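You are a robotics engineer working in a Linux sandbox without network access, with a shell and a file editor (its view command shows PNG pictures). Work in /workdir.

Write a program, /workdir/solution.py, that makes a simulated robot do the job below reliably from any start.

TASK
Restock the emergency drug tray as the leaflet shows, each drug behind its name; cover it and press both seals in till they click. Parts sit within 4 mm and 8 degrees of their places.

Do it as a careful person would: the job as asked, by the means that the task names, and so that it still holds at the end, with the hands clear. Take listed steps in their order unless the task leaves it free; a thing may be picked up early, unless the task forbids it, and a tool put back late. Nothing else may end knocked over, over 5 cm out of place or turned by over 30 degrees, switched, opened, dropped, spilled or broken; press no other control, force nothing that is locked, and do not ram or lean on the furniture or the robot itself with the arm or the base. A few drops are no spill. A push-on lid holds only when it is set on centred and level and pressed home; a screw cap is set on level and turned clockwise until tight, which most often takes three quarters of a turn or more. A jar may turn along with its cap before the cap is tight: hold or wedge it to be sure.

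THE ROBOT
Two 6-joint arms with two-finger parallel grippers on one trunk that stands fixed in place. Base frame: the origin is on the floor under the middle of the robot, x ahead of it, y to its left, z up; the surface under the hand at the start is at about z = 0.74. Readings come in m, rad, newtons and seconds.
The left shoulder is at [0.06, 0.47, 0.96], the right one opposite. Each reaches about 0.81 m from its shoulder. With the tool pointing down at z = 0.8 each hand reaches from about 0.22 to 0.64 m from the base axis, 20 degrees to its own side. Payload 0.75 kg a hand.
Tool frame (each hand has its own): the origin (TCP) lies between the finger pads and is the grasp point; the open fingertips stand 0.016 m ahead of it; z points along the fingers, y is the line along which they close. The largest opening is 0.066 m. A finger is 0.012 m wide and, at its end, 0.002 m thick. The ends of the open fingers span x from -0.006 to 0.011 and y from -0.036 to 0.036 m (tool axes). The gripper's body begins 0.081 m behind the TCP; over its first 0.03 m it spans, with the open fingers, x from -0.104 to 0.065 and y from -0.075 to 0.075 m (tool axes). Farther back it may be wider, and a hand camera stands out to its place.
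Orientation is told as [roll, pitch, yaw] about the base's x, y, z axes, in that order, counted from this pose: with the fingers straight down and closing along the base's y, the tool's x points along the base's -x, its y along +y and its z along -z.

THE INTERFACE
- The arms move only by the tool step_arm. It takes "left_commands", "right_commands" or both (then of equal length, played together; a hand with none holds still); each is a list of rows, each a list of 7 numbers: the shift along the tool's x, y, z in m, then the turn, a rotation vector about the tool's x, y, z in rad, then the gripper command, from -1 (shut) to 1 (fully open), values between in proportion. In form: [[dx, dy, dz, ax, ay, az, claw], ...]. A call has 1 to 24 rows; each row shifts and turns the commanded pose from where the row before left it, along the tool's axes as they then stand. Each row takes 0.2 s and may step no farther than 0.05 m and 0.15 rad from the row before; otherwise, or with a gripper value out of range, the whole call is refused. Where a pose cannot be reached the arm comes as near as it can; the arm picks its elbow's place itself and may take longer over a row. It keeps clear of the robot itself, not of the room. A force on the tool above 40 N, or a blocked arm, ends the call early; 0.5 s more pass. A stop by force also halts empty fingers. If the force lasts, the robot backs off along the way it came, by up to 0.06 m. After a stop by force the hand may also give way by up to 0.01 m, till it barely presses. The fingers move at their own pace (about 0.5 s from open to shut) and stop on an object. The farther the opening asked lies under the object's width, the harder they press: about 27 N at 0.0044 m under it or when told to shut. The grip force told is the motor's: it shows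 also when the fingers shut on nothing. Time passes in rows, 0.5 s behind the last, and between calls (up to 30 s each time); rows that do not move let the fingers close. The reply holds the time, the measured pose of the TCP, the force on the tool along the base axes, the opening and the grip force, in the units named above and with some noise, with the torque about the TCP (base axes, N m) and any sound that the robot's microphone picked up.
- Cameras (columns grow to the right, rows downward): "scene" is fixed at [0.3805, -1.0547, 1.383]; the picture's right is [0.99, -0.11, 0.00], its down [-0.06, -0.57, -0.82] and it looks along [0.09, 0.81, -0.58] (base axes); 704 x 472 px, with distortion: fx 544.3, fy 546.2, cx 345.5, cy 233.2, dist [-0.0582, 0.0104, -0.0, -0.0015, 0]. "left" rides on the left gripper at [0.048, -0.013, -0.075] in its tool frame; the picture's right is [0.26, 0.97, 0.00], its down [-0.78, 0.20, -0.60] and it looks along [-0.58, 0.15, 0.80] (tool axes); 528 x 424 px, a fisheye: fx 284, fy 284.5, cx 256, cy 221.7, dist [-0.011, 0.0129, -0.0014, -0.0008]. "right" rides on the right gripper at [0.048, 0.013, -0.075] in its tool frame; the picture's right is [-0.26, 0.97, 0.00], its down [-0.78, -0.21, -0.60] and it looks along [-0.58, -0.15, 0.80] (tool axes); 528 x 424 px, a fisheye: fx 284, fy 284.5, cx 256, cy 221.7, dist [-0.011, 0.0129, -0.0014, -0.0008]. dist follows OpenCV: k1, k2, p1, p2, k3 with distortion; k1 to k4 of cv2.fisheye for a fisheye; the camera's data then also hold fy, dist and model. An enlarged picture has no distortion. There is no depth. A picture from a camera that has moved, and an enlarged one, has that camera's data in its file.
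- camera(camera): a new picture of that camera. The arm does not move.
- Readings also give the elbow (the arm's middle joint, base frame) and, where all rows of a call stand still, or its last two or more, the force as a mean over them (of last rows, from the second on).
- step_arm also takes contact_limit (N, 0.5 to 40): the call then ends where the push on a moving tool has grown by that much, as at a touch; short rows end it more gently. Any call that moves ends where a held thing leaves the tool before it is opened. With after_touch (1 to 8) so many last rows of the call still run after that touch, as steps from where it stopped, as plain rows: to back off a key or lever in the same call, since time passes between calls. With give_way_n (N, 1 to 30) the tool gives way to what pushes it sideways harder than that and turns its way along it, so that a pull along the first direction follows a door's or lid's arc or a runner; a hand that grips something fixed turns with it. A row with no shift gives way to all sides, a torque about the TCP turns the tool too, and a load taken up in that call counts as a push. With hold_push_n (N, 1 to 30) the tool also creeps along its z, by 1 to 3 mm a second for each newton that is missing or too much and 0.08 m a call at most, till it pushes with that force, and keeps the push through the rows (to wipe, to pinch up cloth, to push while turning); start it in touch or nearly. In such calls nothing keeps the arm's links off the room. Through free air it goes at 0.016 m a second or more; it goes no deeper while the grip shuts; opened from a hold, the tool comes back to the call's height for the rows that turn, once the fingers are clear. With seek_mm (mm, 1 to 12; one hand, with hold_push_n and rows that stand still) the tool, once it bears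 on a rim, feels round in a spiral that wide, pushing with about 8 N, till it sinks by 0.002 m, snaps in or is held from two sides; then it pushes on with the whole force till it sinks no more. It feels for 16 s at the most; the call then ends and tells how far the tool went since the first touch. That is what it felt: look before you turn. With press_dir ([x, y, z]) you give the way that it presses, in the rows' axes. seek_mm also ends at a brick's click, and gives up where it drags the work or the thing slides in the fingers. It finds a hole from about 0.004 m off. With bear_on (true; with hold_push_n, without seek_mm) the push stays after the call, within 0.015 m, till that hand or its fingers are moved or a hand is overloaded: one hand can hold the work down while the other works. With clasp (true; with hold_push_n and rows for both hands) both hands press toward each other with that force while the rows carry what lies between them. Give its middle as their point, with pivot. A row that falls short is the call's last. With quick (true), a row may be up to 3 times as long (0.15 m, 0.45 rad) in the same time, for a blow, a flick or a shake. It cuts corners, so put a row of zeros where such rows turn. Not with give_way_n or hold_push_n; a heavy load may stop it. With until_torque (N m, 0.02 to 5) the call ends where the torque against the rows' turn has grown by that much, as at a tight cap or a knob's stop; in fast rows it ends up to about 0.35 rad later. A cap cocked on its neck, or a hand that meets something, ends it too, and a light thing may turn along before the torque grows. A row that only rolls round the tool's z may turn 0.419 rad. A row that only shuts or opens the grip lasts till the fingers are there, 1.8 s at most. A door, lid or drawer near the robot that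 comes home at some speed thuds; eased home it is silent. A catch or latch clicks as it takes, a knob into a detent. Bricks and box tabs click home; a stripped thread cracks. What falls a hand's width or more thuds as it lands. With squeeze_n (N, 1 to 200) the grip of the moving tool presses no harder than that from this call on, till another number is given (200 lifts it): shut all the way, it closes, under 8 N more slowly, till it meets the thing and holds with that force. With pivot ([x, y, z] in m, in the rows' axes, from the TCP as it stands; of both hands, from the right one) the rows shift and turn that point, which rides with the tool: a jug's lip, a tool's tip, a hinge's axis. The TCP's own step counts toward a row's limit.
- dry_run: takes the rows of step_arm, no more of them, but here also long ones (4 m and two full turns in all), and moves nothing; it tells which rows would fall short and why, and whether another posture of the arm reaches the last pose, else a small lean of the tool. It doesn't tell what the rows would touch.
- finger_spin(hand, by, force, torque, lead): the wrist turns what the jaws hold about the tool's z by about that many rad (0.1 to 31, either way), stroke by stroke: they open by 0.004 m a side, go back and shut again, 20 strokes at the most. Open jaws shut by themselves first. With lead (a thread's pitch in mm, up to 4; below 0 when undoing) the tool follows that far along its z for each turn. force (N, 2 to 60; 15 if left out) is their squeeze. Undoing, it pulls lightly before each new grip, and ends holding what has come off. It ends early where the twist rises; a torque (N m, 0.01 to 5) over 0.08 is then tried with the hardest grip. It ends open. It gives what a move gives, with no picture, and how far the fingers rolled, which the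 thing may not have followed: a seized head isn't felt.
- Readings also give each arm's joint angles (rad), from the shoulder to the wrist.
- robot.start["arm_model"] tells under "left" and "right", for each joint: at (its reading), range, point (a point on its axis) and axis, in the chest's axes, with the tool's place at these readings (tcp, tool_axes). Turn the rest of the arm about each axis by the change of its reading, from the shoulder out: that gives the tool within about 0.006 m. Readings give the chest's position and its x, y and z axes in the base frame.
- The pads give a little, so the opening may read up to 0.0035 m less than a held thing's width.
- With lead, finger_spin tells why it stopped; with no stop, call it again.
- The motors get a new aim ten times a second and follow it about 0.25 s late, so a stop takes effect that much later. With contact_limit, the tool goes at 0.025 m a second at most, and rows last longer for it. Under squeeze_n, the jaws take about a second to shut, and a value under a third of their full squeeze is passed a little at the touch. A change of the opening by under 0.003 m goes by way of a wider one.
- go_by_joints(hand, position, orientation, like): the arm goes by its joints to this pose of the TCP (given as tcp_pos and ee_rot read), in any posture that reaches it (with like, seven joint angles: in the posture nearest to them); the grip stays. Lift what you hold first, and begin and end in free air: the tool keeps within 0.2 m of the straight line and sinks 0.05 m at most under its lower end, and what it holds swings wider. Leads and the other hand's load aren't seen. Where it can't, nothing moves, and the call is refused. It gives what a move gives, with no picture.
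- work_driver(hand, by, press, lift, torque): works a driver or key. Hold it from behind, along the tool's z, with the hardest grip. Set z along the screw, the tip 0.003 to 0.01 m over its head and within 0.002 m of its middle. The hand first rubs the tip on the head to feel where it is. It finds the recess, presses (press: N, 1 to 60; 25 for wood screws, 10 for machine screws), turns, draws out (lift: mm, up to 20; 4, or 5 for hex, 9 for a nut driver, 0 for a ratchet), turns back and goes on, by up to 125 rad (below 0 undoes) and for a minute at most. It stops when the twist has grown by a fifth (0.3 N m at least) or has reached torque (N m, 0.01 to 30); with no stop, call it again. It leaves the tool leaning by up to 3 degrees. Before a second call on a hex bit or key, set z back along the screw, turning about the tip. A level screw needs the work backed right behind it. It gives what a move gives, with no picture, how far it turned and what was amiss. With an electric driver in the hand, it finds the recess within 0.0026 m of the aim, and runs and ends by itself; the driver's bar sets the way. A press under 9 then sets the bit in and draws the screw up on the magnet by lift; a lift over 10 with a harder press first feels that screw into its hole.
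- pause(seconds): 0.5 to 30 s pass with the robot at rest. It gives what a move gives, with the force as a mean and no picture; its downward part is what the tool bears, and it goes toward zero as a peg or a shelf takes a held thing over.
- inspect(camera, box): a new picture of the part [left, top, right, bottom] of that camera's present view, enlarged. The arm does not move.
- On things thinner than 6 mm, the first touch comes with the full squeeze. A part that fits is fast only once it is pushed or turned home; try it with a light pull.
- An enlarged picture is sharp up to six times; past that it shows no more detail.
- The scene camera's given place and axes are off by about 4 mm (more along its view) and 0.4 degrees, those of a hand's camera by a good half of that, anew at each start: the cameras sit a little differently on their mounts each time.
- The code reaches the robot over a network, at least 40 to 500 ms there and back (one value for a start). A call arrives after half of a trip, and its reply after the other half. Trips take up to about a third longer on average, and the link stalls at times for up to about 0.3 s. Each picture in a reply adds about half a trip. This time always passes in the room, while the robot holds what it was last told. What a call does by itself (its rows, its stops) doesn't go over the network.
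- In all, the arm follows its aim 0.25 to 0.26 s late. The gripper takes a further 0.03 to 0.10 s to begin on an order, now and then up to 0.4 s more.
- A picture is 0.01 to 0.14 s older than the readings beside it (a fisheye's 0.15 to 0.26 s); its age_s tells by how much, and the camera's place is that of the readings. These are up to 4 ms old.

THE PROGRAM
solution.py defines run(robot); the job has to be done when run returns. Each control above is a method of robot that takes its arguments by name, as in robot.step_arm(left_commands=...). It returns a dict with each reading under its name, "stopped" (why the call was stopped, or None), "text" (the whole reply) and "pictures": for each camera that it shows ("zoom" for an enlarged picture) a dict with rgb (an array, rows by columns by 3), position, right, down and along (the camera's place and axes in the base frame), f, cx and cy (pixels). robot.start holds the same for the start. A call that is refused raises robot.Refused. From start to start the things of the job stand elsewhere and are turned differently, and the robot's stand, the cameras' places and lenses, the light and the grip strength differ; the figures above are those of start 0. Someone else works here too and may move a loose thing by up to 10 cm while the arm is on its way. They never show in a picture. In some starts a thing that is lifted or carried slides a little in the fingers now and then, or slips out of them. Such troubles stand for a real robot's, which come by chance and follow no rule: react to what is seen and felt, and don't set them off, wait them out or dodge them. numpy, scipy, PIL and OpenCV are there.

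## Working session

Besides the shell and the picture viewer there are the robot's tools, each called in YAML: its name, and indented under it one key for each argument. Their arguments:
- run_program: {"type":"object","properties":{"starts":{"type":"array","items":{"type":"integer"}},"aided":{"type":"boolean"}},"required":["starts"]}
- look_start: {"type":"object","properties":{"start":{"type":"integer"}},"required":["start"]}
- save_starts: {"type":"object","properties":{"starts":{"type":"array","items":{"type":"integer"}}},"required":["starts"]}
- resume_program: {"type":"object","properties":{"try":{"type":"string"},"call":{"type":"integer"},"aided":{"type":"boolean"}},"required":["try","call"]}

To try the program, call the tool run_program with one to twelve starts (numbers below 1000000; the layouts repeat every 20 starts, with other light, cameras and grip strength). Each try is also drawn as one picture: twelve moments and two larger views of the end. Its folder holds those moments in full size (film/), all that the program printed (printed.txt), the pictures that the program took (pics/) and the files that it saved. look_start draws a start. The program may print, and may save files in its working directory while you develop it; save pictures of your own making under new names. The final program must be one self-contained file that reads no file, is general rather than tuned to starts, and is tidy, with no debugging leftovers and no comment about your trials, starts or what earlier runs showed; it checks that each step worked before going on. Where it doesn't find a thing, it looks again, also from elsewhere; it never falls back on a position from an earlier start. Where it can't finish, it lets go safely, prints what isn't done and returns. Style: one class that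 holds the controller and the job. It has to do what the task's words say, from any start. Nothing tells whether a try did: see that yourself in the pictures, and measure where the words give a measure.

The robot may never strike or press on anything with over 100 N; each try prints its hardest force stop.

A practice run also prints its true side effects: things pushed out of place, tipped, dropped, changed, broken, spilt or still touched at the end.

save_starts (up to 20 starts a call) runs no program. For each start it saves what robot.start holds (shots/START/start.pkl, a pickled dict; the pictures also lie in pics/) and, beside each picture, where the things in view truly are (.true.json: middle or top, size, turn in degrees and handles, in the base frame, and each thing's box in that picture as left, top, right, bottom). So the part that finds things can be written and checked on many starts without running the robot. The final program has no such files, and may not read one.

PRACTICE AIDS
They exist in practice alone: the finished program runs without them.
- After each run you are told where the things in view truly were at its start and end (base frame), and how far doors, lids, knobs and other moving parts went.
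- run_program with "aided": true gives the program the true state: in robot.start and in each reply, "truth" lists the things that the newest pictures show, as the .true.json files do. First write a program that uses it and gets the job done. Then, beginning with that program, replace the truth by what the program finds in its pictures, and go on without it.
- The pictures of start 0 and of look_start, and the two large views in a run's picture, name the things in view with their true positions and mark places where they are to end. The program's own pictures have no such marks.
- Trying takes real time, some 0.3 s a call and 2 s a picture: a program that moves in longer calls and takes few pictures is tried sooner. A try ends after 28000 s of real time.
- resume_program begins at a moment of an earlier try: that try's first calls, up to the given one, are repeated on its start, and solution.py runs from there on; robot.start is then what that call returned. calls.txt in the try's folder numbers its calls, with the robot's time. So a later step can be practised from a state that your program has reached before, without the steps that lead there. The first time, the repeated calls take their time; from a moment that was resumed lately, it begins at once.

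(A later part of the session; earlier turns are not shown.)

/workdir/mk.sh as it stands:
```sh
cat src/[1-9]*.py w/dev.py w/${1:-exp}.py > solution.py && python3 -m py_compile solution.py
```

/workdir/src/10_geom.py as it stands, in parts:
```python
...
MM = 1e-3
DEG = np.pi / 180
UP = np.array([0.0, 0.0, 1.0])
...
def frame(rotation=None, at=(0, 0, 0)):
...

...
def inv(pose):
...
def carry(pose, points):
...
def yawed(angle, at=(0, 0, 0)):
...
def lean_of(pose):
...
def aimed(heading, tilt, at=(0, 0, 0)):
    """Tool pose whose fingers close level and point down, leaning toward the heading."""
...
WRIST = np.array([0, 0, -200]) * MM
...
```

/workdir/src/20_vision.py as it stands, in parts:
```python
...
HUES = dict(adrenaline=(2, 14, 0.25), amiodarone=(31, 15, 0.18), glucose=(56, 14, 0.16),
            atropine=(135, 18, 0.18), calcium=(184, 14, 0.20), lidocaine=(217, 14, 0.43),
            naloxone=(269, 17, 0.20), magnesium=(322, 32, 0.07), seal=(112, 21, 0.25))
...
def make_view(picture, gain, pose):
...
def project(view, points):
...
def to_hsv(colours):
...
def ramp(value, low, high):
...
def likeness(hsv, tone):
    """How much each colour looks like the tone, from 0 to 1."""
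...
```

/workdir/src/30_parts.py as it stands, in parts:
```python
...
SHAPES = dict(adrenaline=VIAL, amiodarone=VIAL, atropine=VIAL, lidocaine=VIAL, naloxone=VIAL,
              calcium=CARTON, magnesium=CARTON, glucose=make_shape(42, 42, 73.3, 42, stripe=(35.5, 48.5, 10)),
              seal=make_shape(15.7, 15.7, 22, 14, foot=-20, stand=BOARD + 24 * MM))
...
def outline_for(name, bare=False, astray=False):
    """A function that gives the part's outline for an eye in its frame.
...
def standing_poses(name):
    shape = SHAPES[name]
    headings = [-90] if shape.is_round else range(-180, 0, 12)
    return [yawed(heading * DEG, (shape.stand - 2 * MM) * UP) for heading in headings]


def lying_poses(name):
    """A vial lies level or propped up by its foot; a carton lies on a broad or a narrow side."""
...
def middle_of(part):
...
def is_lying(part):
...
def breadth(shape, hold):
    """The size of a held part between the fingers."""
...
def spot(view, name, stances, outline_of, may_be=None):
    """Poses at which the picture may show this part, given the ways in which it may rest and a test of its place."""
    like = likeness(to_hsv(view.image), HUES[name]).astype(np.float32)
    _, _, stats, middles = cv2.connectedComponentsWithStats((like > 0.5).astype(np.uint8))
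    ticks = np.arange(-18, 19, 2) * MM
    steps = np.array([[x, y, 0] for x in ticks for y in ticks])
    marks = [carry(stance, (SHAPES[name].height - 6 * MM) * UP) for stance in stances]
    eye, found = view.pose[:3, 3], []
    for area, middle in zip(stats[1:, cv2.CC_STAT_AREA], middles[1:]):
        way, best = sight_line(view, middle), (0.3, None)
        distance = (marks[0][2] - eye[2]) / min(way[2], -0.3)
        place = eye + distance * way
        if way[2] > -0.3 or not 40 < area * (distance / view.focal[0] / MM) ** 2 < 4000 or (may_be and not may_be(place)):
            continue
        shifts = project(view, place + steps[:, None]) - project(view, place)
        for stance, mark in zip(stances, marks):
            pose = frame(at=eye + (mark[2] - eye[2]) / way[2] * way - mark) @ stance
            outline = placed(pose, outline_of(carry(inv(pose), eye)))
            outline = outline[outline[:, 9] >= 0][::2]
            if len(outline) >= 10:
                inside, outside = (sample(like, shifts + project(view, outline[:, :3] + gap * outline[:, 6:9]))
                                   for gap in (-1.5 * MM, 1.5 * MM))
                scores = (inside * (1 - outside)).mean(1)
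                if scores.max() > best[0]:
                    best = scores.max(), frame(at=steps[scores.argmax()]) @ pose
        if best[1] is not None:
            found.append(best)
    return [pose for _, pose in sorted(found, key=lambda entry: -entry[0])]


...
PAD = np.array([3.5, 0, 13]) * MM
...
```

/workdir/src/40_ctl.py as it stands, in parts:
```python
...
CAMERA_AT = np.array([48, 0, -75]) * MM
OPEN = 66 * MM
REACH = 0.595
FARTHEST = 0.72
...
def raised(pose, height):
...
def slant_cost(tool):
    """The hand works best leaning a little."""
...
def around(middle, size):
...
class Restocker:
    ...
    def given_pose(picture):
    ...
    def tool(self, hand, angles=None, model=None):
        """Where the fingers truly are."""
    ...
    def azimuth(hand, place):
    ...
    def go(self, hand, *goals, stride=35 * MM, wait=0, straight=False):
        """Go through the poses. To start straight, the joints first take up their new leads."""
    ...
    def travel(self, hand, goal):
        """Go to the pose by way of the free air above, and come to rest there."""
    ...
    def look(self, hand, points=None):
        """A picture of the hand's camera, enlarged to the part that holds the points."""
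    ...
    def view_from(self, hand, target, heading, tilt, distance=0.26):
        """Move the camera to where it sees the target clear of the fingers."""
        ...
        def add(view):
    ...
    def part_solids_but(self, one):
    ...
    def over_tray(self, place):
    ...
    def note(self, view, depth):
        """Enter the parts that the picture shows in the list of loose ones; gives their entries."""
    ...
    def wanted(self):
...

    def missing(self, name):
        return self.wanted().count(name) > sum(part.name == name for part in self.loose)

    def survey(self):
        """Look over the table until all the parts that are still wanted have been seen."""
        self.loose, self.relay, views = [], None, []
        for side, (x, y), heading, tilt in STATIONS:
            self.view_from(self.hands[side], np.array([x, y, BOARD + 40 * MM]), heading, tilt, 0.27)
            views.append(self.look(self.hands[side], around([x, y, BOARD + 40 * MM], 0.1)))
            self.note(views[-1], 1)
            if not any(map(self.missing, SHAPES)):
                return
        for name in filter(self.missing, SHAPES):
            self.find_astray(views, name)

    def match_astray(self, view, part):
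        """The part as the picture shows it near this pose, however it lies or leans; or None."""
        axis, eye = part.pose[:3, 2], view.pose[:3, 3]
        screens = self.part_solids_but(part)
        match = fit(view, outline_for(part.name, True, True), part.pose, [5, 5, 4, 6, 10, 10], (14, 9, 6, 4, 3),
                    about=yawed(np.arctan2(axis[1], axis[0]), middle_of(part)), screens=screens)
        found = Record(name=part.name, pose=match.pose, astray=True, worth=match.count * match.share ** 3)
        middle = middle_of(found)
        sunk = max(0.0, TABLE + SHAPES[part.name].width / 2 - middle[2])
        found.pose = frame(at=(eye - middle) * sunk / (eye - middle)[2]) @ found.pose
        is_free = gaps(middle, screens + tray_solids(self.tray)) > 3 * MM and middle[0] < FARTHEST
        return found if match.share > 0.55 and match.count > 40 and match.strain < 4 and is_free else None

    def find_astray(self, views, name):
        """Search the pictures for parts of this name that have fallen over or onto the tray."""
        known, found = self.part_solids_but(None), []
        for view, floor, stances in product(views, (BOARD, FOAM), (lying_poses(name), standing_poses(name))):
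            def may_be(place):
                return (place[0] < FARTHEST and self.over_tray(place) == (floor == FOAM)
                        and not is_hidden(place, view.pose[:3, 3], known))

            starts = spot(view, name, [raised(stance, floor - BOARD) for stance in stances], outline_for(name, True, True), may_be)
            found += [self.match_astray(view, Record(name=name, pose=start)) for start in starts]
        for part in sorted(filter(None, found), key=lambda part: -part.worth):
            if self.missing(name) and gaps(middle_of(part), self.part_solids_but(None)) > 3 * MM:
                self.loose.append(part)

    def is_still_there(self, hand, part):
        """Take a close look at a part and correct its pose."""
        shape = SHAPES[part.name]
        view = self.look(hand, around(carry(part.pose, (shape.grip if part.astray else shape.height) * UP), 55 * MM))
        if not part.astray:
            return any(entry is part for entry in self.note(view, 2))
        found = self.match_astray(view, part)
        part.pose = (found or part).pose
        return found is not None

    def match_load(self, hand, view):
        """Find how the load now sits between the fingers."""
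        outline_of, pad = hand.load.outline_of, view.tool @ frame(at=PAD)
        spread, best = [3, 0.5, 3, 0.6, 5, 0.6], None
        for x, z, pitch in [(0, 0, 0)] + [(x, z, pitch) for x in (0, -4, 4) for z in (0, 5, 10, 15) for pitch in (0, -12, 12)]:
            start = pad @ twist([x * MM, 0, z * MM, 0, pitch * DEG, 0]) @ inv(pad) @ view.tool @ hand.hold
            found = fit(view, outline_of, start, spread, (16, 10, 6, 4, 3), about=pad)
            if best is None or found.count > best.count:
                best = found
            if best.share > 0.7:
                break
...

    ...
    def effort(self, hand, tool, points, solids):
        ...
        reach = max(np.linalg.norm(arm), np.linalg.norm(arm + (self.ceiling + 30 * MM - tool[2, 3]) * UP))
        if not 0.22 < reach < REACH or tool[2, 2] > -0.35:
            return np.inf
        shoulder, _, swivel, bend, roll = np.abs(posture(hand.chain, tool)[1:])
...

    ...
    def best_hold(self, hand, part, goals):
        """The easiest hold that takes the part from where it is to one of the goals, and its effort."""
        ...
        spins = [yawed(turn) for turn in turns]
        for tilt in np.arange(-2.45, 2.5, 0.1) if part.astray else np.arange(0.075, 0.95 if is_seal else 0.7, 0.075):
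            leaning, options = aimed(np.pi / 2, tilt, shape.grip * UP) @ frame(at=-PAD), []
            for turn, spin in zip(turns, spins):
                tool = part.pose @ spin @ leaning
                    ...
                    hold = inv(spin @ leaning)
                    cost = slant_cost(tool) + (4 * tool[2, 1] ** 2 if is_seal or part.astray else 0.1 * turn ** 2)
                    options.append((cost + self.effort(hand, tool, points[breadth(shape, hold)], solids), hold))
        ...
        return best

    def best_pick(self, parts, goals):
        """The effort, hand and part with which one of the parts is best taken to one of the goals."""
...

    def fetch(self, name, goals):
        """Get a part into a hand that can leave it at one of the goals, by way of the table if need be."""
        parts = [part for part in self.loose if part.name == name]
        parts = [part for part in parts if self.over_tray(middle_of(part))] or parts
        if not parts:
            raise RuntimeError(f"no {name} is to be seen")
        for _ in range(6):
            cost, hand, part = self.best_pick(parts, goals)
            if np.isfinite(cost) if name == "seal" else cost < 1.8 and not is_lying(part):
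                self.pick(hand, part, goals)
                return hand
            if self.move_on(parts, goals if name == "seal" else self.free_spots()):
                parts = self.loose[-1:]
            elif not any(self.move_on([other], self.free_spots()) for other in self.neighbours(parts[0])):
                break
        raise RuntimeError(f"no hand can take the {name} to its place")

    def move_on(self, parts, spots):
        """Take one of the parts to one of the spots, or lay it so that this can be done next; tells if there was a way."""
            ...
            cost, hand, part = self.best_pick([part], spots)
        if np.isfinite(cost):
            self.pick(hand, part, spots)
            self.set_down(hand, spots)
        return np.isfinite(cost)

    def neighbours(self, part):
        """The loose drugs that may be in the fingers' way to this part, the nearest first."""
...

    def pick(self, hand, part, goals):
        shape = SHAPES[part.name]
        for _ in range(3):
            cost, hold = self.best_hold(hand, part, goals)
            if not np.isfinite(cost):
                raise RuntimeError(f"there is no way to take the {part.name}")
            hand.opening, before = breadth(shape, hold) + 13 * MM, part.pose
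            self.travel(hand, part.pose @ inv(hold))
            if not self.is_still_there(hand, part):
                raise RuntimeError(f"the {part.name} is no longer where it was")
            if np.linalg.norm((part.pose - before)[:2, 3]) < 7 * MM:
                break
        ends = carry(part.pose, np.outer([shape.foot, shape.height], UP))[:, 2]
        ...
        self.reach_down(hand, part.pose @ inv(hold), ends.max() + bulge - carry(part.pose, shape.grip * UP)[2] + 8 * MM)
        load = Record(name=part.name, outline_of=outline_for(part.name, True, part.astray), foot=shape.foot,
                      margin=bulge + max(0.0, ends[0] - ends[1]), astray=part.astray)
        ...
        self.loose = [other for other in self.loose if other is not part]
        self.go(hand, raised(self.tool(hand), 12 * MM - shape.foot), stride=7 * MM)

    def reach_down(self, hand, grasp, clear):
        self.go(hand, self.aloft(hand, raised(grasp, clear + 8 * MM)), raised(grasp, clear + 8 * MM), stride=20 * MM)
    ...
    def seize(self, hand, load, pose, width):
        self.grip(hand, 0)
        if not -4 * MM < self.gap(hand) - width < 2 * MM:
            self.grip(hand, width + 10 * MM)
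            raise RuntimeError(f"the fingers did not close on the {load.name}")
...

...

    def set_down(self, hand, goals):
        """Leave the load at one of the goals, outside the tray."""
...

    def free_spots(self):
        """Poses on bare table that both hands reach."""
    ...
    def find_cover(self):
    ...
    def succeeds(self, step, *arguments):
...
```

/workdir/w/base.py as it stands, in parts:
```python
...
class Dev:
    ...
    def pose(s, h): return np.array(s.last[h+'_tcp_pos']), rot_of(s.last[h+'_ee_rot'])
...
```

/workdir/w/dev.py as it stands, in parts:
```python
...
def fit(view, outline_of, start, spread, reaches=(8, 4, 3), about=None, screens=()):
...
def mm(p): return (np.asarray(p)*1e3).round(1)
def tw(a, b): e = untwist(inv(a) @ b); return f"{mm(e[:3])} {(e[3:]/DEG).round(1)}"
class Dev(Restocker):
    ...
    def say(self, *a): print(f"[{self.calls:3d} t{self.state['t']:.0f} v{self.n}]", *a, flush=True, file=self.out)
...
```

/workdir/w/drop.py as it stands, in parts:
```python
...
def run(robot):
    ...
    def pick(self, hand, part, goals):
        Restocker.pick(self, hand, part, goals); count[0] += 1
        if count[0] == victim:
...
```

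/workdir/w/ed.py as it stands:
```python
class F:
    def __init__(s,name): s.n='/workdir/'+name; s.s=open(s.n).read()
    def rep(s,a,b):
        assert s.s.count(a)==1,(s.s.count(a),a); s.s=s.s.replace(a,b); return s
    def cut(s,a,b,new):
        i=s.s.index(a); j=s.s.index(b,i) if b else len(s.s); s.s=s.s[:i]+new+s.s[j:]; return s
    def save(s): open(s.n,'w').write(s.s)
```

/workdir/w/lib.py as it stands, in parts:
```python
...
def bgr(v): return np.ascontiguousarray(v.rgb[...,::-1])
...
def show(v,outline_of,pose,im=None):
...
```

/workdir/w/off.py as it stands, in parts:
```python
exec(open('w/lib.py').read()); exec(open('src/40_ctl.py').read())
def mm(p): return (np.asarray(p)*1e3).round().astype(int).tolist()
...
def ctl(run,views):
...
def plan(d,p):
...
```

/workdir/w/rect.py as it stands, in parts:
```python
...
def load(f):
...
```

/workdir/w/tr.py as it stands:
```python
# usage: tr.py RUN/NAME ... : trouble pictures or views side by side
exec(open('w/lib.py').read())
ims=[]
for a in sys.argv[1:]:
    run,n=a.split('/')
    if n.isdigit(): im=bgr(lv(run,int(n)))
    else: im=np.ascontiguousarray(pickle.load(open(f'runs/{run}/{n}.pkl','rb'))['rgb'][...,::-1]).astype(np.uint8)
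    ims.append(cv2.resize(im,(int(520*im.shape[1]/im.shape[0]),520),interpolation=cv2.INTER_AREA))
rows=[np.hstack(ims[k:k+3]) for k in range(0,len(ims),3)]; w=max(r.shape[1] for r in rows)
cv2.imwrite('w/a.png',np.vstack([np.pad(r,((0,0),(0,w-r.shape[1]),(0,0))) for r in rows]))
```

View /workdir/w/a.png

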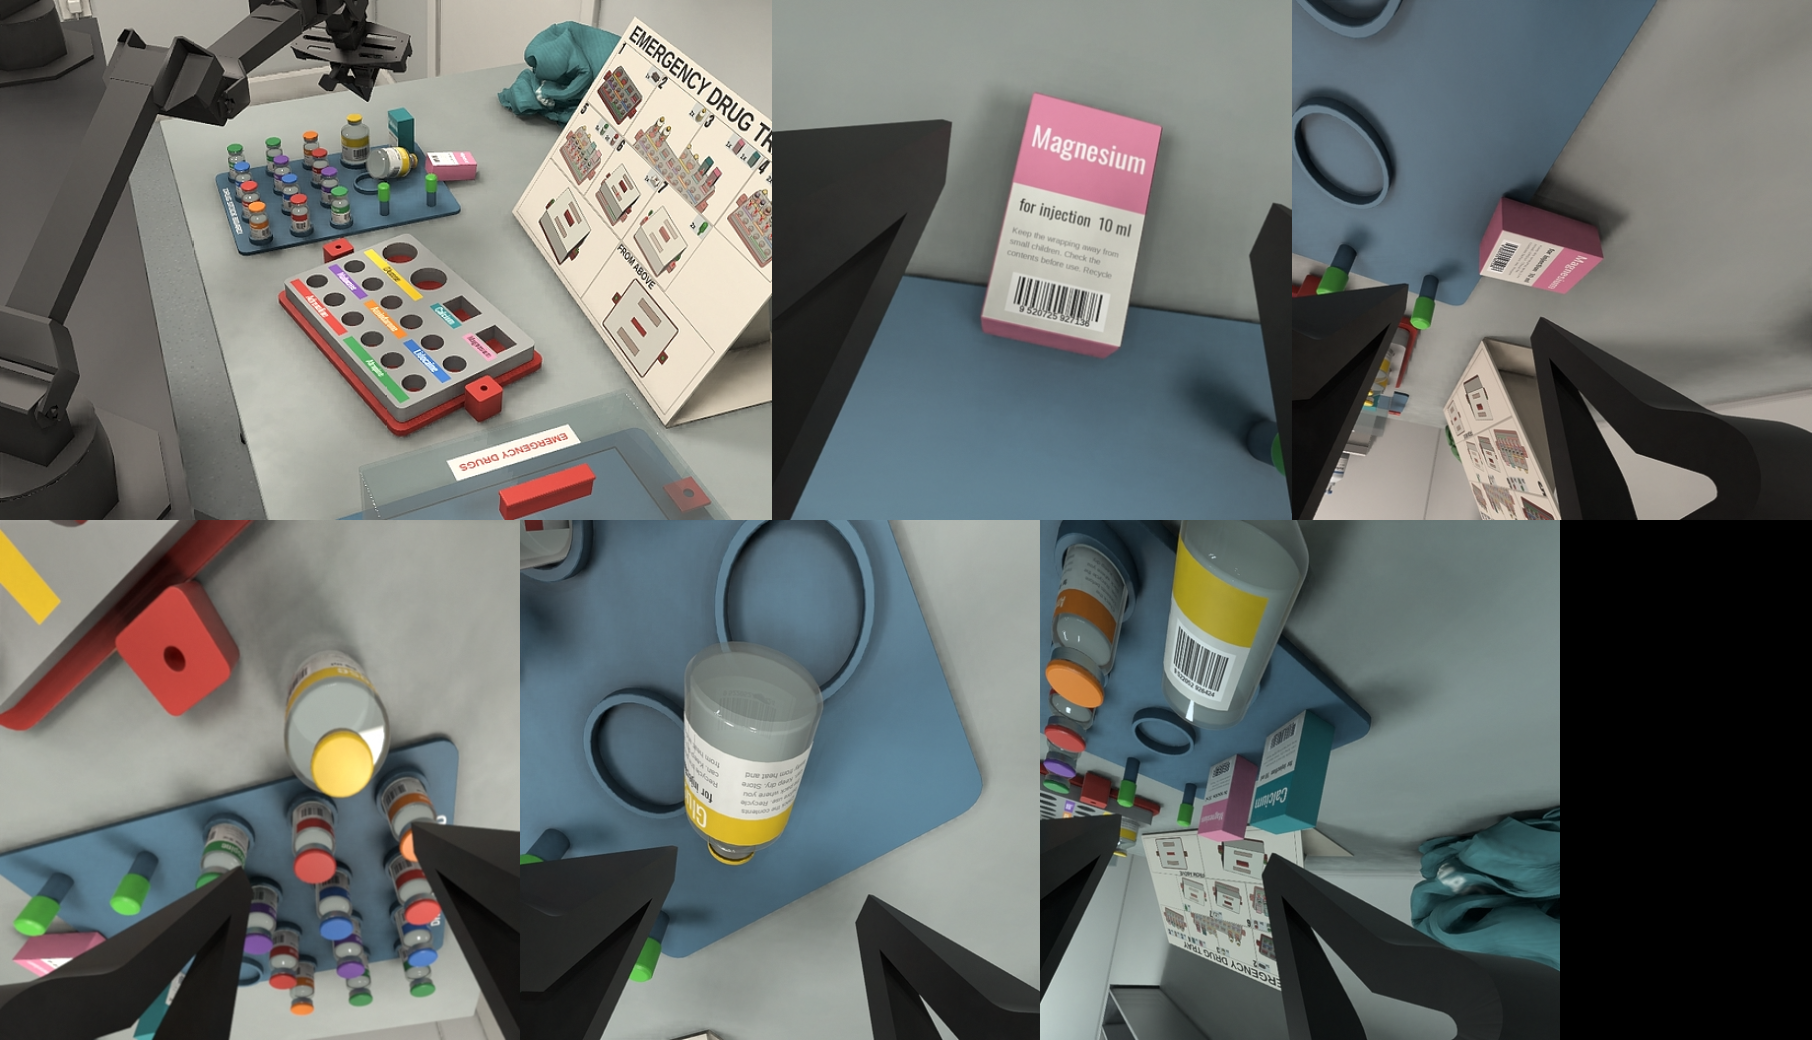

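```bash
cd /workdir; cat > w/body.py <<'EOF'
exec(open('w/lib.py').read())
rows=[]
for run in sorted(glob.glob('runs/02[23]*')+glob.glob('runs/019*')):
    try: L=pickle.load(open(run+'/log.pkl','rb'))
    except Exception: continue
    for l in L:
        t=l.get('text','')
        for s in ('left','right'):
            T=l[s]['tool']; bad=("robot's body" in t and s+' hand out' in t)
            W=carry(T,WRIST); H=carry(T,[-.104,0,-.12]); q=l[s]['q']
            rows.append((bad,run[5:],l['call'],s,T[:3,3],W,H,-np.arcsin(T[2,0]),q))
for r in rows:
    if r[0]: print(r[1:4],*[(x*1e3).round() for x in r[4:7]],round(r[7],2),r[8])
print()
ok=sorted([r for r in rows if not r[0]],key=lambda r:np.hypot(*r[5][:2]))
seen=set()
for r in ok[:150]:
    k=(r[1],r[3],tuple((r[5]*50).round()))
    if k in seen: continue
    seen.add(k); print(r[1:4],*[(x*1e3).round() for x in r[4:7]],round(r[7],2),r[8])
EOF
timeout 500 python3 w/body.py | head -50
```

```text
('023_start28', 175, 'left') [293. -83. 850.] [179.  19. 979.] [173.  21. 848.] -0.87 [ 1.31  0.65  1.59 -1.31  0.48 -1.48]
('023_start28', 177, 'left') [293. -84. 849.] [180.  19. 978.] [174.  21. 847.] -0.87 [ 1.31  0.66  1.59 -1.31  0.48 -1.48]
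('023_start28', 223, 'right') [ 319. -107.  806.] [223. -27. 961.] [201.  -5. 834.] -0.68 [ 1.22  0.7   1.56 -0.64  1.21 -0.91]
('023_start30', 178, 'left') [291. -86. 865.] [166.  24. 977.] [171.  17. 846.] -0.97 [ 1.35  0.65  1.6  -1.57  0.52 -1.26]
('023_start30', 180, 'left') [290. -86. 865.] [166.  24. 977.] [171.  17. 846.] -0.98 [ 1.35  0.65  1.6  -1.58  0.52 -1.25]
('023_start6', 153, 'right') [236. -73. 829.] [107. -51. 980.] [ 81. -44. 852.] -0.71 [ 1.45  0.53  1.81 -0.82  1.05 -0.9 ]
('023_start6', 154, 'right') [236. -73. 828.] [107. -51. 980.] [ 81. -44. 852.] -0.71 [ 1.45  0.53  1.81 -0.82  1.05 -0.9 ]
('023_start6', 155, 'right') [236. -73. 828.] [107. -51. 980.] [ 81. -44. 851.] -0.71 [ 1.45  0.53  1.81 -0.82  1.05 -0.9 ]
('023_start6', 195, 'right') [234. -78. 831.] [104. -59. 981.] [ 79. -50. 853.] -0.72 [ 1.46  0.51  1.84 -0.84  1.04 -0.87]
('023_start6', 196, 'right') [234. -79. 830.] [104. -59. 980.] [ 80. -50. 851.] -0.72 [ 1.46  0.51  1.84 -0.84  1.04 -0.87]
('023_start6', 197, 'right') [234. -79. 830.] [104. -59. 980.] [ 80. -50. 851.] -0.72 [ 1.46  0.51  1.84 -0.84  1.04 -0.86]
('023_start6', 237, 'right') [230. -80. 826.] [104. -57. 980.] [ 76. -51. 852.] -0.69 [ 1.46  0.52  1.83 -0.8   1.05 -0.91]
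('023_start6', 238, 'right') [230. -80. 826.] [104. -57. 980.] [ 76. -52. 852.] -0.69 [ 1.46  0.52  1.83 -0.8   1.04 -0.92]
('023_start6', 239, 'right') [230. -80. 826.] [104. -57. 980.] [ 76. -52. 852.] -0.69 [ 1.46  0.52  1.83 -0.8   1.04 -0.92]

('023_start6', 234, 'right') [231. -82. 851.] [ 101.  -57. 1001.] [ 76. -52. 872.] -0.72 [ 1.46  0.47  1.83 -0.8   1.11 -0.94]
('023_start6', 157, 'right') [237. -76. 881.] [ 107.  -52. 1032.] [ 82. -48. 903.] -0.72 [ 1.45  0.42  1.79 -0.77  1.15 -1.02]
('023_start29', 107, 'left') [299. -90. 869.] [151.  -2. 970.] [ 257.  -63. 1019.] 1.04 [ 1.37  0.7   1.51 -1.47  0.72  1.97]
('023_start29', 106, 'left') [300. -89. 795.] [152.  -3. 898.] [258. -63. 946.] 1.03 [ 1.37  0.86  1.49 -1.62  0.72  2.18]
('023_start29', 103, 'left') [298. -88. 804.] [157.  -6. 920.] [266. -68. 958.] 0.95 [ 1.36  0.82  1.48 -1.46  0.67  2.02]
('023_start29', 102, 'left') [298. -91. 915.] [ 157.   -9. 1031.] [ 266.  -71. 1069.] 0.95 [ 1.36  0.62  1.45 -1.17  0.74  1.64]
('023_start30', 177, 'left') [290. -82. 934.] [ 166.   25. 1049.] [171.  21. 918.] -0.96 [ 1.35  0.51  1.56 -1.25  0.56 -1.63]
('023_start30', 181, 'left') [290. -86. 865.] [167.  24. 977.] [171.  17. 846.] -0.98 [ 1.35  0.65  1.6  -1.58  0.51 -1.25]
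('023_start30', 183, 'left') [290. -85. 875.] [168.  22. 992.] [171.  20. 860.] -0.95 [ 1.35  0.62  1.58 -1.45  0.51 -1.41]
('023_start30', 176, 'left') [295. -77. 907.] [ 171.   21. 1030.] [174.  25. 899.] -0.91 [ 1.34  0.56  1.55 -1.2   0.58 -1.68]
('023_start28', 174, 'left') [292. -81. 937.] [ 178.   21. 1065.] [172.  23. 934.] -0.87 [ 1.31  0.49  1.54 -0.97  0.57 -1.87]
('023_start28', 179, 'left') [293. -82. 864.] [180.  18. 995.] [173.  21. 864.] -0.86 [ 1.31  0.62  1.58 -1.2   0.5  -1.6 ]
('023_start28', 178, 'left') [293. -84. 849.] [180.  19. 978.] [174.  21. 847.] -0.87 [ 1.3   0.66  1.59 -1.31  0.47 -1.48]
('019_start49', 135, 'left') [298. -93. 920.] [ 183.  -68. 1082.] [ 312.  -91. 1078.] 0.63 [ 1.34  0.79  0.95 -0.61  1.21  1.35]
('019_start50', 132, 'left') [298. -84. 910.] [ 185.  -65. 1074.] [ 314.  -88. 1068.] 0.61 [ 1.36  0.81  0.93 -0.63  1.22  1.29]
('019_start48', 133, 'left') [298. -88. 918.] [ 184.  -66. 1081.] [ 314.  -89. 1076.] 0.62 [ 1.34  0.79  0.96 -0.62  1.23  1.31]
('023_start29', 184, 'left') [298. -91. 919.] [ 184.  -67. 1082.] [ 314.  -89. 1077.] 0.62 [ 1.34  0.79  0.95 -0.61  1.21  1.35]
('019_start53', 132, 'left') [298. -90. 915.] [ 185.  -70. 1078.] [ 314.  -92. 1073.] 0.61 [ 1.34  0.81  0.92 -0.61  1.24  1.32]
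('019_start57', 128, 'left') [300. -88. 914.] [ 186.  -65. 1078.] [ 316.  -88. 1072.] 0.62 [ 1.35  0.8   0.94 -0.64  1.2   1.39]
('023_start29', 189, 'left') [301. -91. 859.] [ 185.  -69. 1021.] [ 314.  -92. 1017.] 0.63 [ 1.33  0.86  1.02 -0.66  1.1   1.44]
('023_start29', 188, 'left') [300. -93. 805.] [186. -70. 968.] [315. -93. 964.] 0.62 [ 1.33  0.95  1.04 -0.68  1.02  1.51]
('023_start29', 187, 'left') [300. -94. 808.] [186. -71. 971.] [315. -93. 966.] 0.62 [ 1.33  0.95  1.03 -0.68  1.02  1.51]
('019_start50', 133, 'left') [300. -87. 809.] [188. -68. 974.] [317. -91. 967.] 0.61 [ 1.35  0.95  1.   -0.69  1.06  1.41]
('019_start52', 134, 'left') [300. -98. 917.] [ 185.  -76. 1079.] [ 314.  -99. 1075.] 0.62 [ 1.33  0.83  0.87 -0.58  1.24  1.24]
('019_start57', 129, 'left') [302. -90. 813.] [189. -67. 977.] [318. -91. 971.] 0.61 [ 1.34  0.94  1.02 -0.69  1.02  1.52]
('019_start48', 134, 'left') [301. -91. 815.] [188. -72. 979.] [317. -94. 973.] 0.61 [ 1.33  0.94  1.02 -0.67  1.06  1.44]
('019_start48', 138, 'left') [301. -89. 852.] [ 189.  -72. 1017.] [ 318.  -93. 1010.] 0.61 [ 1.33  0.89  0.99 -0.64  1.14  1.38]
('019_start50', 135, 'left') [300. -88. 797.] [190. -68. 963.] [319. -91. 955.] 0.59 [ 1.35  0.98  1.   -0.68  1.03  1.42]
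('019_start50', 137, 'left') [302. -85. 853.] [ 191.  -67. 1017.] [ 320.  -89. 1010.] 0.6 [ 1.35  0.89  0.98 -0.66  1.12  1.35]
('019_start48', 136, 'left') [300. -91. 801.] [189. -72. 966.] [318. -94. 959.] 0.6 [ 1.33  0.97  1.02 -0.67  1.04  1.45]
('019_start53', 133, 'left') [302. -92. 812.] [189. -72. 975.] [318. -94. 970.] 0.61 [ 1.33  0.96  1.   -0.67  1.06  1.46]
('019_start57', 133, 'left') [301. -90. 856.] [ 191.  -69. 1021.] [ 320.  -93. 1013.] 0.59 [ 1.34  0.88  0.98 -0.64  1.11  1.43]
('019_start57', 131, 'left') [300. -90. 798.] [191. -70. 965.] [320. -93. 956.] 0.59 [ 1.34  0.97  1.   -0.68  1.02  1.51]
('019_start57', 132, 'left') [300. -90. 798.] [191. -70. 964.] [320. -94. 955.] 0.59 [ 1.34  0.98  1.   -0.68  1.02  1.51]
('019_start49', 137, 'left') [300. -90. 800.] [190. -73. 966.] [319. -95. 958.] 0.59 [ 1.32  0.96  1.01 -0.65  1.05  1.46]
```

```bash
cd /workdir; cat > w/e1.py <<'EOF'
exec(open('w/ed.py').read())
f=F('src/40_ctl.py')
f.rep('''        for name in filter(self.missing, SHAPES):
            self.find_astray(views, name)
''','''        for name in filter(self.missing, SHAPES):
            self.find_astray(views, name)
        for part in [part for part in self.loose if part.astray]:
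            middle = middle_of(part)
            far, hand = min(((np.linalg.norm((middle - hand.chain.points[1])[:2]), hand) for hand in self.hands.values()),
                            key=by_cost)
            self.view_from(hand, middle, self.azimuth(hand, middle), np.clip((far - 0.53) / 0.3, 0.1, 0.9), 0.21)
            self.succeeds(self.look_again, hand, part)
''')
f.rep('''        return found if match.share > 0.55 and match.count > 40 and match.strain < 4 and is_free else None
''','''        is_clear = match.count > 40 and match.share > 0.55 - 0.15 * ramp(match.count, 60, 100)
        return found if is_clear and match.strain < 4 and is_free else None
''')
f.rep('''    def find_astray(self, views, name):
        """Search the pictures for parts of this name that have fallen over or onto the tray."""
        known, found = self.part_solids_but(None), []
''','''    def find_astray(self, views, name, guesses=()):
        """Search the pictures for parts of this name that have fallen over or onto the tray."""
        known, found = self.part_solids_but(None), [self.match_astray(view, guess) for view, guess in product(views, guesses)]
''')
f.cut('    def is_still_there(','    def match_load(','''    def look_again(self, hand, part):
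        """Take a close look at a part; gives its corrected entry in the list of loose ones."""
        middle = middle_of(part)
        view = self.look(hand, around(middle if part.astray else carry(part.pose, SHAPES[part.name].height * UP), 55 * MM))
        if not part.astray and any(entry is part for entry in self.note(view, 2)):
            return part
        self.loose = [other for other in self.loose if other is not part]
        self.find_astray([view], part.name, [part])
        for other in self.loose:
            if other.name == part.name and np.linalg.norm(middle_of(other) - middle) < 45 * MM:
                return other
        raise RuntimeError(f"the {part.name} is no longer where it was")

''')
f.rep('''        if not 0.22 < reach < REACH or tool[2, 2] > -0.35:
''','''        if not 0.22 < reach < REACH or tool[2, 2] > -0.35 or (carry(tool, HOUSING)[::2] < BASE_CORNER).all():
''')
f.rep('''OPEN = 66 * MM
''','''HOUSING = np.array([-104, 0, -120]) * MM
# Nearer than this x and lower than this z, the gripper's housing would meet the robot's base.
BASE_CORNER = (0.26, 0.87)
OPEN = 66 * MM
''')
f.rep('''        for tilt in np.arange(-2.45, 2.5, 0.1) if part.astray else np.arange(0.075, 0.95 if is_seal else 0.7, 0.075):
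            leaning, options = aimed(np.pi / 2, tilt, shape.grip * UP) @ frame(at=-PAD), []
''','''        tilts = np.arange(-2.45, 2.5, 0.1) if part.astray else np.arange(0.075, 0.95 if is_seal else 0.7, 0.075)
        grips = [(0.0, shape.grip)] + [(0.5, shape.height - shape.grip)] * int(is_lying(part) and not is_seal)
        for tilt, (extra, grip) in product(tilts, grips):
            leaning, options = aimed(np.pi / 2, tilt, grip * UP) @ frame(at=-PAD), []
''')
f.rep("cost = slant_cost(tool) + (4","cost = extra + slant_cost(tool) + (4")
f.cut('    def fetch(self, name, goals):','    def move_on(','''    def fetch(self, name, goals):
        """Get a part into a hand that can leave it at one of the goals, by way of the table if need be."""
        for _ in range(10):
            parts = [part for part in self.loose if part.name == name]
            if not parts:
                raise RuntimeError(f"no {name} is to be seen")
            parts = ([part for part in parts if self.over_tray(middle_of(part))]
                     or [part for part in parts if not part.astray] or parts)
            cost, hand, part = self.best_pick(parts, goals)
            if np.isfinite(cost) if name == "seal" else cost < 1.8 and not is_lying(part):
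                if self.pick(hand, part, goals):
                    return hand
            elif not (self.move_on(parts, goals if name == "seal" else self.free_spots())
                      or any(self.move_on([other], self.free_spots()) for other in self.neighbours(parts[0]))):
                break
        raise RuntimeError(f"no hand can take the {name} to its place")

''')
f.rep('''        if np.isfinite(cost):
            self.pick(hand, part, spots)
            self.set_down(hand, spots)
''','''        if np.isfinite(cost) and self.pick(hand, part, spots):
            self.set_down(hand, spots)
''')
f.cut('    def pick(self, hand, part, goals):','        load = Record(name=part.name','''    def pick(self, hand, part, goals):
        """Take the part up, unless a close look shows that it is not as it was seen; tells whether it is held."""
        shape, hold, before = SHAPES[part.name], self.best_hold(hand, part, goals)[1], part.pose
        hand.opening = breadth(shape, hold) + 13 * MM
        self.travel(hand, part.pose @ inv(hold))
        part, marks = self.look_again(hand, part), around(carry(inv(hold), PAD), 10 * MM)
        if np.abs(carry(part.pose, marks) - carry(before, marks))[:, :2].max() > 7 * MM:
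            return False
        grasp, ends = part.pose @ inv(hold), carry(part.pose, np.outer([shape.foot, shape.height], UP))[:, 2]
        bulge = shape.length / 2 * np.sin(lean_of(part.pose))
        self.reach_down(hand, grasp, ends.max() + bulge - carry(grasp, PAD)[2] + 8 * MM)
''')
f.rep('''        self.go(hand, raised(self.tool(hand), 12 * MM - shape.foot), stride=7 * MM)
''','''        self.go(hand, raised(self.tool(hand), 12 * MM - shape.foot), stride=7 * MM)
        return True
''')
f.save()
f=F('w/dev.py')
f.cut('    def is_still_there','    def set_down','''    def look_again(self, hand, part):
        b = part.pose; r = super().look_again(hand, part)
        if r is not part: self.say('  ASTRAY look', r.name, r.astray, mm(middle_of(r)), 'lean', round(lean_of(r.pose)/DEG), 'head', round(np.arctan2(r.pose[1, 2], r.pose[0, 2])/DEG), 'worth', round(getattr(r, 'worth', 0)), tw(b, r.pose))
        return r
''')
f.save()
f=F('w/drop.py')
f.rep("Restocker.pick(self, hand, part, goals); count[0] += 1","""if not Restocker.pick(self, hand, part, goals): return False
        count[0] += 1""")
f.rep("self.grip(hand, 0)\n","self.grip(hand, 0)\n        return True\n")
f.save()
EOF
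python3 w/e1.py; sh mk.sh drop; sed -n '/def pick(self/,/def reach_down/p' src/40_ctl.py
```

```text
    def pick(self, hand, part, goals):
        """Take the part up, unless a close look shows that it is not as it was seen; tells whether it is held."""
        shape, hold, before = SHAPES[part.name], self.best_hold(hand, part, goals)[1], part.pose
        hand.opening = breadth(shape, hold) + 13 * MM
        self.travel(hand, part.pose @ inv(hold))
        part, marks = self.look_again(hand, part), around(carry(inv(hold), PAD), 10 * MM)
        if np.abs(carry(part.pose, marks) - carry(before, marks))[:, :2].max() > 7 * MM:
            return False
        grasp, ends = part.pose @ inv(hold), carry(part.pose, np.outer([shape.foot, shape.height], UP))[:, 2]
        bulge = shape.length / 2 * np.sin(lean_of(part.pose))
        self.reach_down(hand, grasp, ends.max() + bulge - carry(grasp, PAD)[2] + 8 * MM)
        load = Record(name=part.name, outline_of=outline_for(part.name, True, part.astray), foot=shape.foot,
                      margin=bulge + max(0.0, ends[0] - ends[1]), astray=part.astray)
        self.seize(hand, load, part.pose, breadth(shape, hold))
        self.loose = [other for other in self.loose if other is not part]
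        self.go(hand, raised(self.tool(hand), 12 * MM - shape.foot), stride=7 * MM)
        return True

    def reach_down(self, hand, grasp, clear):
```

```bash
cd /workdir; cat > w/e1.py <<'EOF'
exec(open('w/ed.py').read())
f=F('src/40_ctl.py')
f.rep('''            middle = middle_of(part)
            far, hand = min(''','''            middle = middle_of(part)
            if self.cover is None and middle[1] < self.tray[1, 3] - 0.1:
                self.find_cover()
            far, hand = min(''')
f.save()
EOF
python3 w/e1.py; cat > w/t1.py <<'EOF'
exec(open('w/off.py').read())
def parts_of(v): return [Record(name=n,pose=p,astray=lean_of(p)>.05) for n,p in v.loose]
for run,n,name in (('023_start5',105,'magnesium'),('023_start4',65,'magnesium'),('023_start2',35,'glucose'),('023_start30',31,'glucose'),('023_start4',34,'glucose'),('023_start5',68,'glucose'),('023_start28',35,'calcium'),('023_start6',38,'calcium')):
    d,V=ctl(run,[n-2,n-1,n,7,9,11,12]); v=V[2]; d.tray=v.tray; d.stocked=v.stocked; d.loose=parts_of(v)
    part=min((p for p in d.loose if p.name==name),key=lambda p:np.linalg.norm((p.pose-v.tool)[:2,3]))
    d.look=lambda *a: v; t0=time.time()
    try: r=d.look_again(v.hand,part)
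    except RuntimeError as e: print(run,e); continue
    print(run,name,'was',mm(middle_of(part)),'now',mm(middle_of(r)),r.astray,'lean',round(lean_of(r.pose)/DEG),'head',round(np.arctan2(r.pose[1,2],r.pose[0,2])/DEG),round(getattr(r,'worth',0)),f't{time.time()-t0:.1f}',plan(d,r),'| relay',mm(d.free_spots()[0][1][:3,3]),[(p.name[:3],mm(p.pose[:2,3])) for p in d.loose if p.pose[1,3]<-.05],flush=True)
EOF
timeout 550 python3 w/t1.py
```

```text
023_start5 magnesium was [621, 45, 759] now [621, 45, 755] True lean 97 head -6 116 t0.7 LAY left c5.04 pick 0.75/-6 goal 0.88/-36 ok8 t6.0 | relay [304, -98, 740] []
023_start4 the magnesium is no longer where it was
023_start2 glucose was [536, 102, 761] now [526, 91, 771] True lean 106 head -50 49 t0.8 LAY none ok5 t7.7 | relay [355, -122, 740] [('cal', [305, -89]), ('mag', [302, -165])]
023_start30 glucose was [485, 179, 761] now [484, 181, 765] True lean 106 head 110 16 t0.4 UP left c2.05 pick -0.80/110 goal 1.05/-40 t1.2 | relay [304, -98, 740] []
023_start4 glucose was [305, -88, 761] now [306, -84, 761] True lean 88 head -94 33 t1.2 UP right c1.36 pick -0.68/-94 goal 0.85/-90 t2.4 | relay [304, -173, 740] []
023_start5 glucose was [368, -71, 777] now [355, -80, 777] False lean 0 head 0 0 t1.4 UP right c0.21 pick 0.22/50 goal 0.22/50 t1.8 | relay [304, -116, 740] [('glu', [355, -80])]
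023_start28 the calcium is no longer where it was
023_start6 calcium was [256, -81, 753] now [256, -82, 753] True lean 89 head 169 121 t0.7 UP right c1.48 pick 0.90/-11 goal -0.65/-0 t1.3 | relay [313, -149, 740] [('cal', [289, -89])]
```

```bash
cd /workdir; cat > w/e1.py <<'EOF'
exec(open('w/ed.py').read())
f=F('src/40_ctl.py')
f.cut('    def look_again(','    def match_load(','''    def look_again(self, hand, part):
        """Take a close look at a part; gives its corrected entry in the list of loose ones."""
        middle, count = middle_of(part), len(self.named(part.name))
        view = self.look(hand, around(middle if part.astray else carry(part.pose, SHAPES[part.name].height * UP), 55 * MM))
        if part.astray or not any(entry is part for entry in self.note(view, 2)):
            self.loose = [other for other in self.loose if other is not part]
            self.find_astray([view], part.name, [part])
        if len(self.named(part.name)) < count:
            raise RuntimeError(f"the {part.name} is no longer where it was")
        return min(self.named(part.name), key=lambda other: np.linalg.norm(middle_of(other) - middle))

''')
f.rep('''    def missing(self, name):
        return self.wanted().count(name) > sum(part.name == name for part in self.loose)
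''','''    def named(self, name):
        return [part for part in self.loose if part.name == name]

    def missing(self, name):
        return self.wanted().count(name) > len(self.named(name))
''')
f.rep('''            parts = [part for part in self.loose if part.name == name]
            if not parts:''','''            parts = self.named(name)
            if not parts:''')
f.save()
EOF
python3 w/e1.py; sed -i "s/^for run,n,name in .*/for run,n,name in (('023_start4',65,'magnesium'),('023_start28',35,'calcium')):/" w/t1.py; timeout 550 python3 w/t1.py; python3 w/tr.py 023_start28/35 023_start30/31 023_start4/34
```

```text
023_start4 the magnesium is no longer where it was
023_start28 calcium was [534, 159, 776] now [573, 187, 761] True lean 95 head 104 128 t1.0 UP left c1.67 pick -0.71/104 goal 0.95/-40 t1.0 | relay [304, -98, 740] []
```

View /workdir/w/a.png

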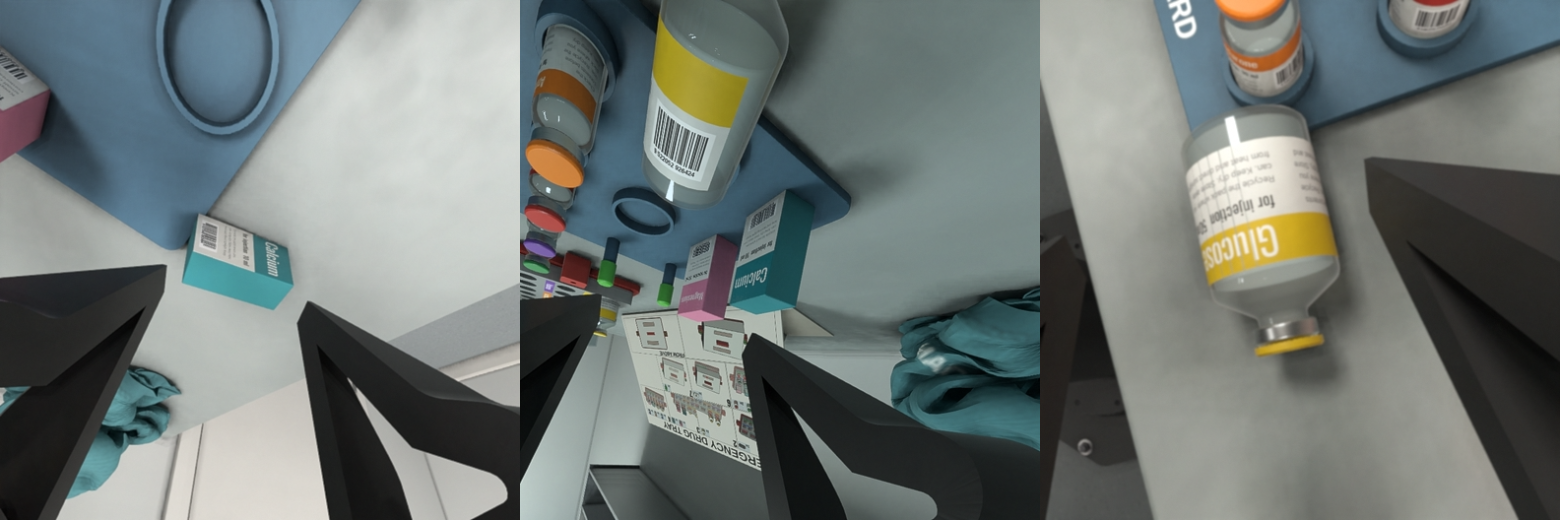

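```bash
cd /workdir; cat > w/t2.py <<'EOF'
exec(open('w/off.py').read())
def parts_of(v): return [Record(name=n,pose=p,astray=lean_of(p)>.05) for n,p in v.loose]
run,n,name='023_start4',65,'magnesium'
d,V=ctl(run,[n,7,9,11,12]); v=V[0]; d.tray=v.tray; d.stocked=v.stocked; d.loose=[p for p in parts_of(v) if p.name!=name]
like=likeness(to_hsv(v.image),HUES[name]); ims=[bgr(v),cv2.cvtColor((like*255).astype(np.uint8),cv2.COLOR_GRAY2BGR)]
S=spot(v,name,lying_poses(name),outline_for(name,True,True))
for s in S[:3]:
    p=Record(name=name,pose=s); axis=s[:3,2]
    m=fit(v,outline_for(name,True,True),s,[5,5,4,6,10,10],(14,9,6,4,3),about=yawed(np.arctan2(axis[1],axis[0]),middle_of(p)))
    print(mm(middle_of(p)),axis,m.count,m.share,m.strain); ims.append(show(v,outline_for(name,True,True),s)); ims.append(show(v,outline_for(name,True,True),m.pose))
cv2.imwrite('w/a.png',np.hstack([cv2.resize(i,(450,450)) for i in ims[:4]]))
EOF
timeout 300 python3 w/t2.py
```

```text
[635, 37, 757] [-0.1   0.99  0.  ] 44 0.25882352941176473 4.564206999115733
```

View /workdir/w/a.png

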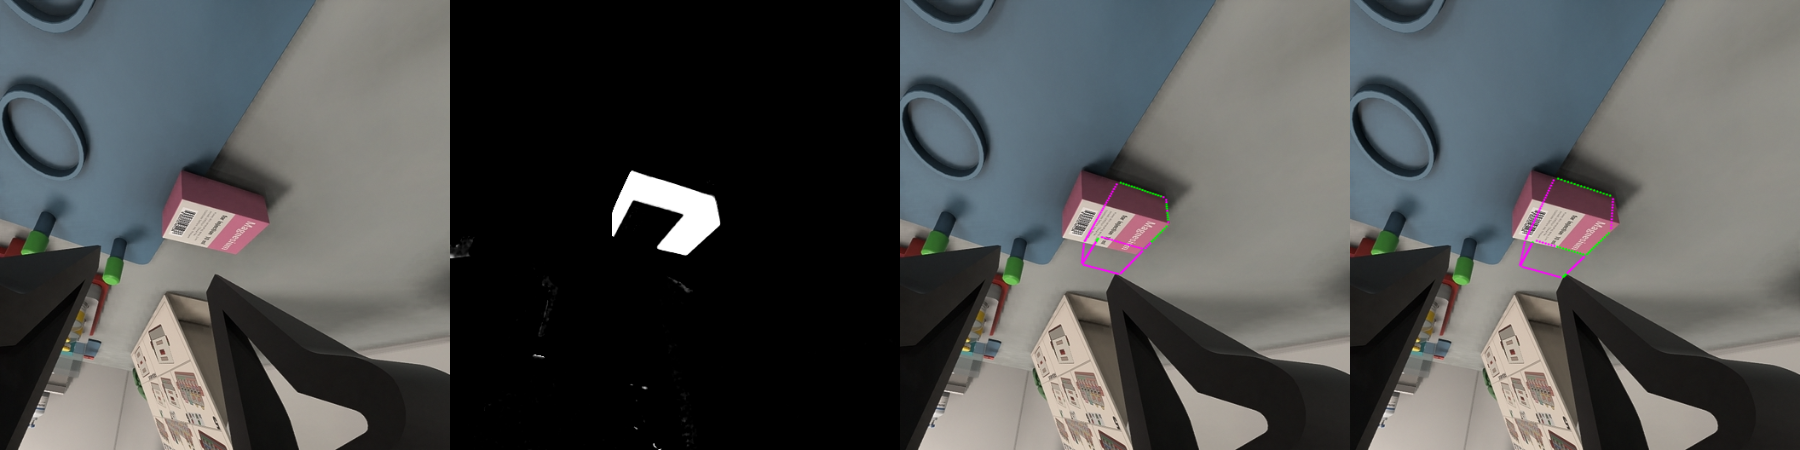

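```bash
cd /workdir; cat > w/e1.py <<'EOF'
exec(open('w/ed.py').read())
f=F('src/30_parts.py')
f.rep('''    marks = [carry(stance, (SHAPES[name].height - 6 * MM) * UP) for stance in stances]
''','''    shape = SHAPES[name]
    marks = [carry(stance, (shape.height - (6 if shape.is_round or lean_of(stance) < 0.5 else 24) * MM) * UP) for stance in stances]
''')
f.save()
EOF
python3 w/e1.py; timeout 550 python3 w/t1.py; cat > w/t3.py <<'EOF'
exec(open('w/off.py').read())
for run,a,name in (('023_start5',92,'magnesium'),('023_start5',107,'magnesium'),('023_start5',14,'magnesium'),('023_start4',14,'magnesium'),('022_start4',14,'magnesium'),('018_start44',14,'magnesium'),('023_start28',54,'calcium'),('023_start1',40,'calcium')):
    d,V=ctl(run,range(a,a+12)); d.loose=[]
    for v in V: d.note(v,1)
    st=[mm(middle_of(p)) for p in d.named(name)]; d.loose=[p for p in d.loose if p.name!=name]; t0=time.time(); d.find_astray(V,name)
    print(run,a,'standing',st,[(mm(middle_of(r)),round(lean_of(r.pose)/DEG),round(np.arctan2(r.pose[1,2],r.pose[0,2])/DEG),round(r.worth)) for r in d.named(name)],f't{time.time()-t0:.1f}',flush=True)
EOF
timeout 500 python3 w/t3.py
```

```text
023_start4 magnesium was [574, 79, 781] now [621, 49, 756] True lean 97 head 2 168 t0.9 LAY none ok7 t5.7 | relay [304, -98, 740] []
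023_start28 calcium was [534, 159, 776] now [573, 187, 761] True lean 95 head 104 128 t1.0 UP left c1.67 pick -0.71/104 goal 0.95/-40 t0.9 | relay [304, -98, 740] []
023_start5 92 standing [] [([626, 42, 756], 96, -5, 154)] t8.1
023_start5 107 standing [] [([626, 43, 756], 96, -5, 154)] t8.0
023_start5 14 standing [] [([622, 46, 757], 96, -6, 161)] t8.7
023_start4 14 standing [] [([621, 50, 758], 96, 3, 161)] t8.0
022_start4 14 standing [] [([621, 46, 758], 96, -6, 113)] t8.7
018_start44 14 standing [] [([624, 43, 756], 96, -7, 168)] t10.7
023_start28 54 standing [] [([337, -122, 765], 78, -42, 98)] t3.4
023_start1 40 standing [] [([282, -105, 753], 90, -23, 151)] t4.9
```

```bash
cd /workdir; cat > w/t4.py <<'EOF'
exec(open('w/off.py').read())
ims=[]
for run,tr in (('022_start2',96),('022_start29',96),('023_start5',31),('023_start6',155),('023_start30',97),('023_start28',182)):
    p=pickle.load(open(f'runs/{run}/tr{tr}.pkl','rb')); v=make_view(p,1,Restocker.given_pose(p))
    L=pickle.load(open(f'runs/{run}/log.pkl','rb')); l=[x for x in L if x['call']<=tr][-1]; im=bgr(v)
    for s in ('left','right'):
        T=l[s]['tool']
        for z,col in ((-81,(0,255,0)),):
            R=np.array([[-104,-75,z],[65,-75,z],[65,75,z],[-104,75,z]])*MM
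            cv2.polylines(im,[project(v,carry(T,R)).astype(np.int32)],True,col,1)
            for R in (np.array([[-30,-75,z],[30,-75,z],[30,75,z],[-30,75,z]])*MM,np.array([[-104,-36,z],[65,-36,z],[65,36,z],[-104,36,z]])*MM):
                cv2.polylines(im,[project(v,carry(T,R)).astype(np.int32)],True,(0,0,255),1)
    im=np.clip((im/255.)**.6*255,0,255).astype(np.uint8)
    ims.append(cv2.resize(im,(600,500)))
cv2.imwrite('w/a.png',np.vstack([np.hstack(ims[:3]),np.hstack(ims[3:])]))
EOF
timeout 200 python3 w/t4.py
```

```text
(no output)
```

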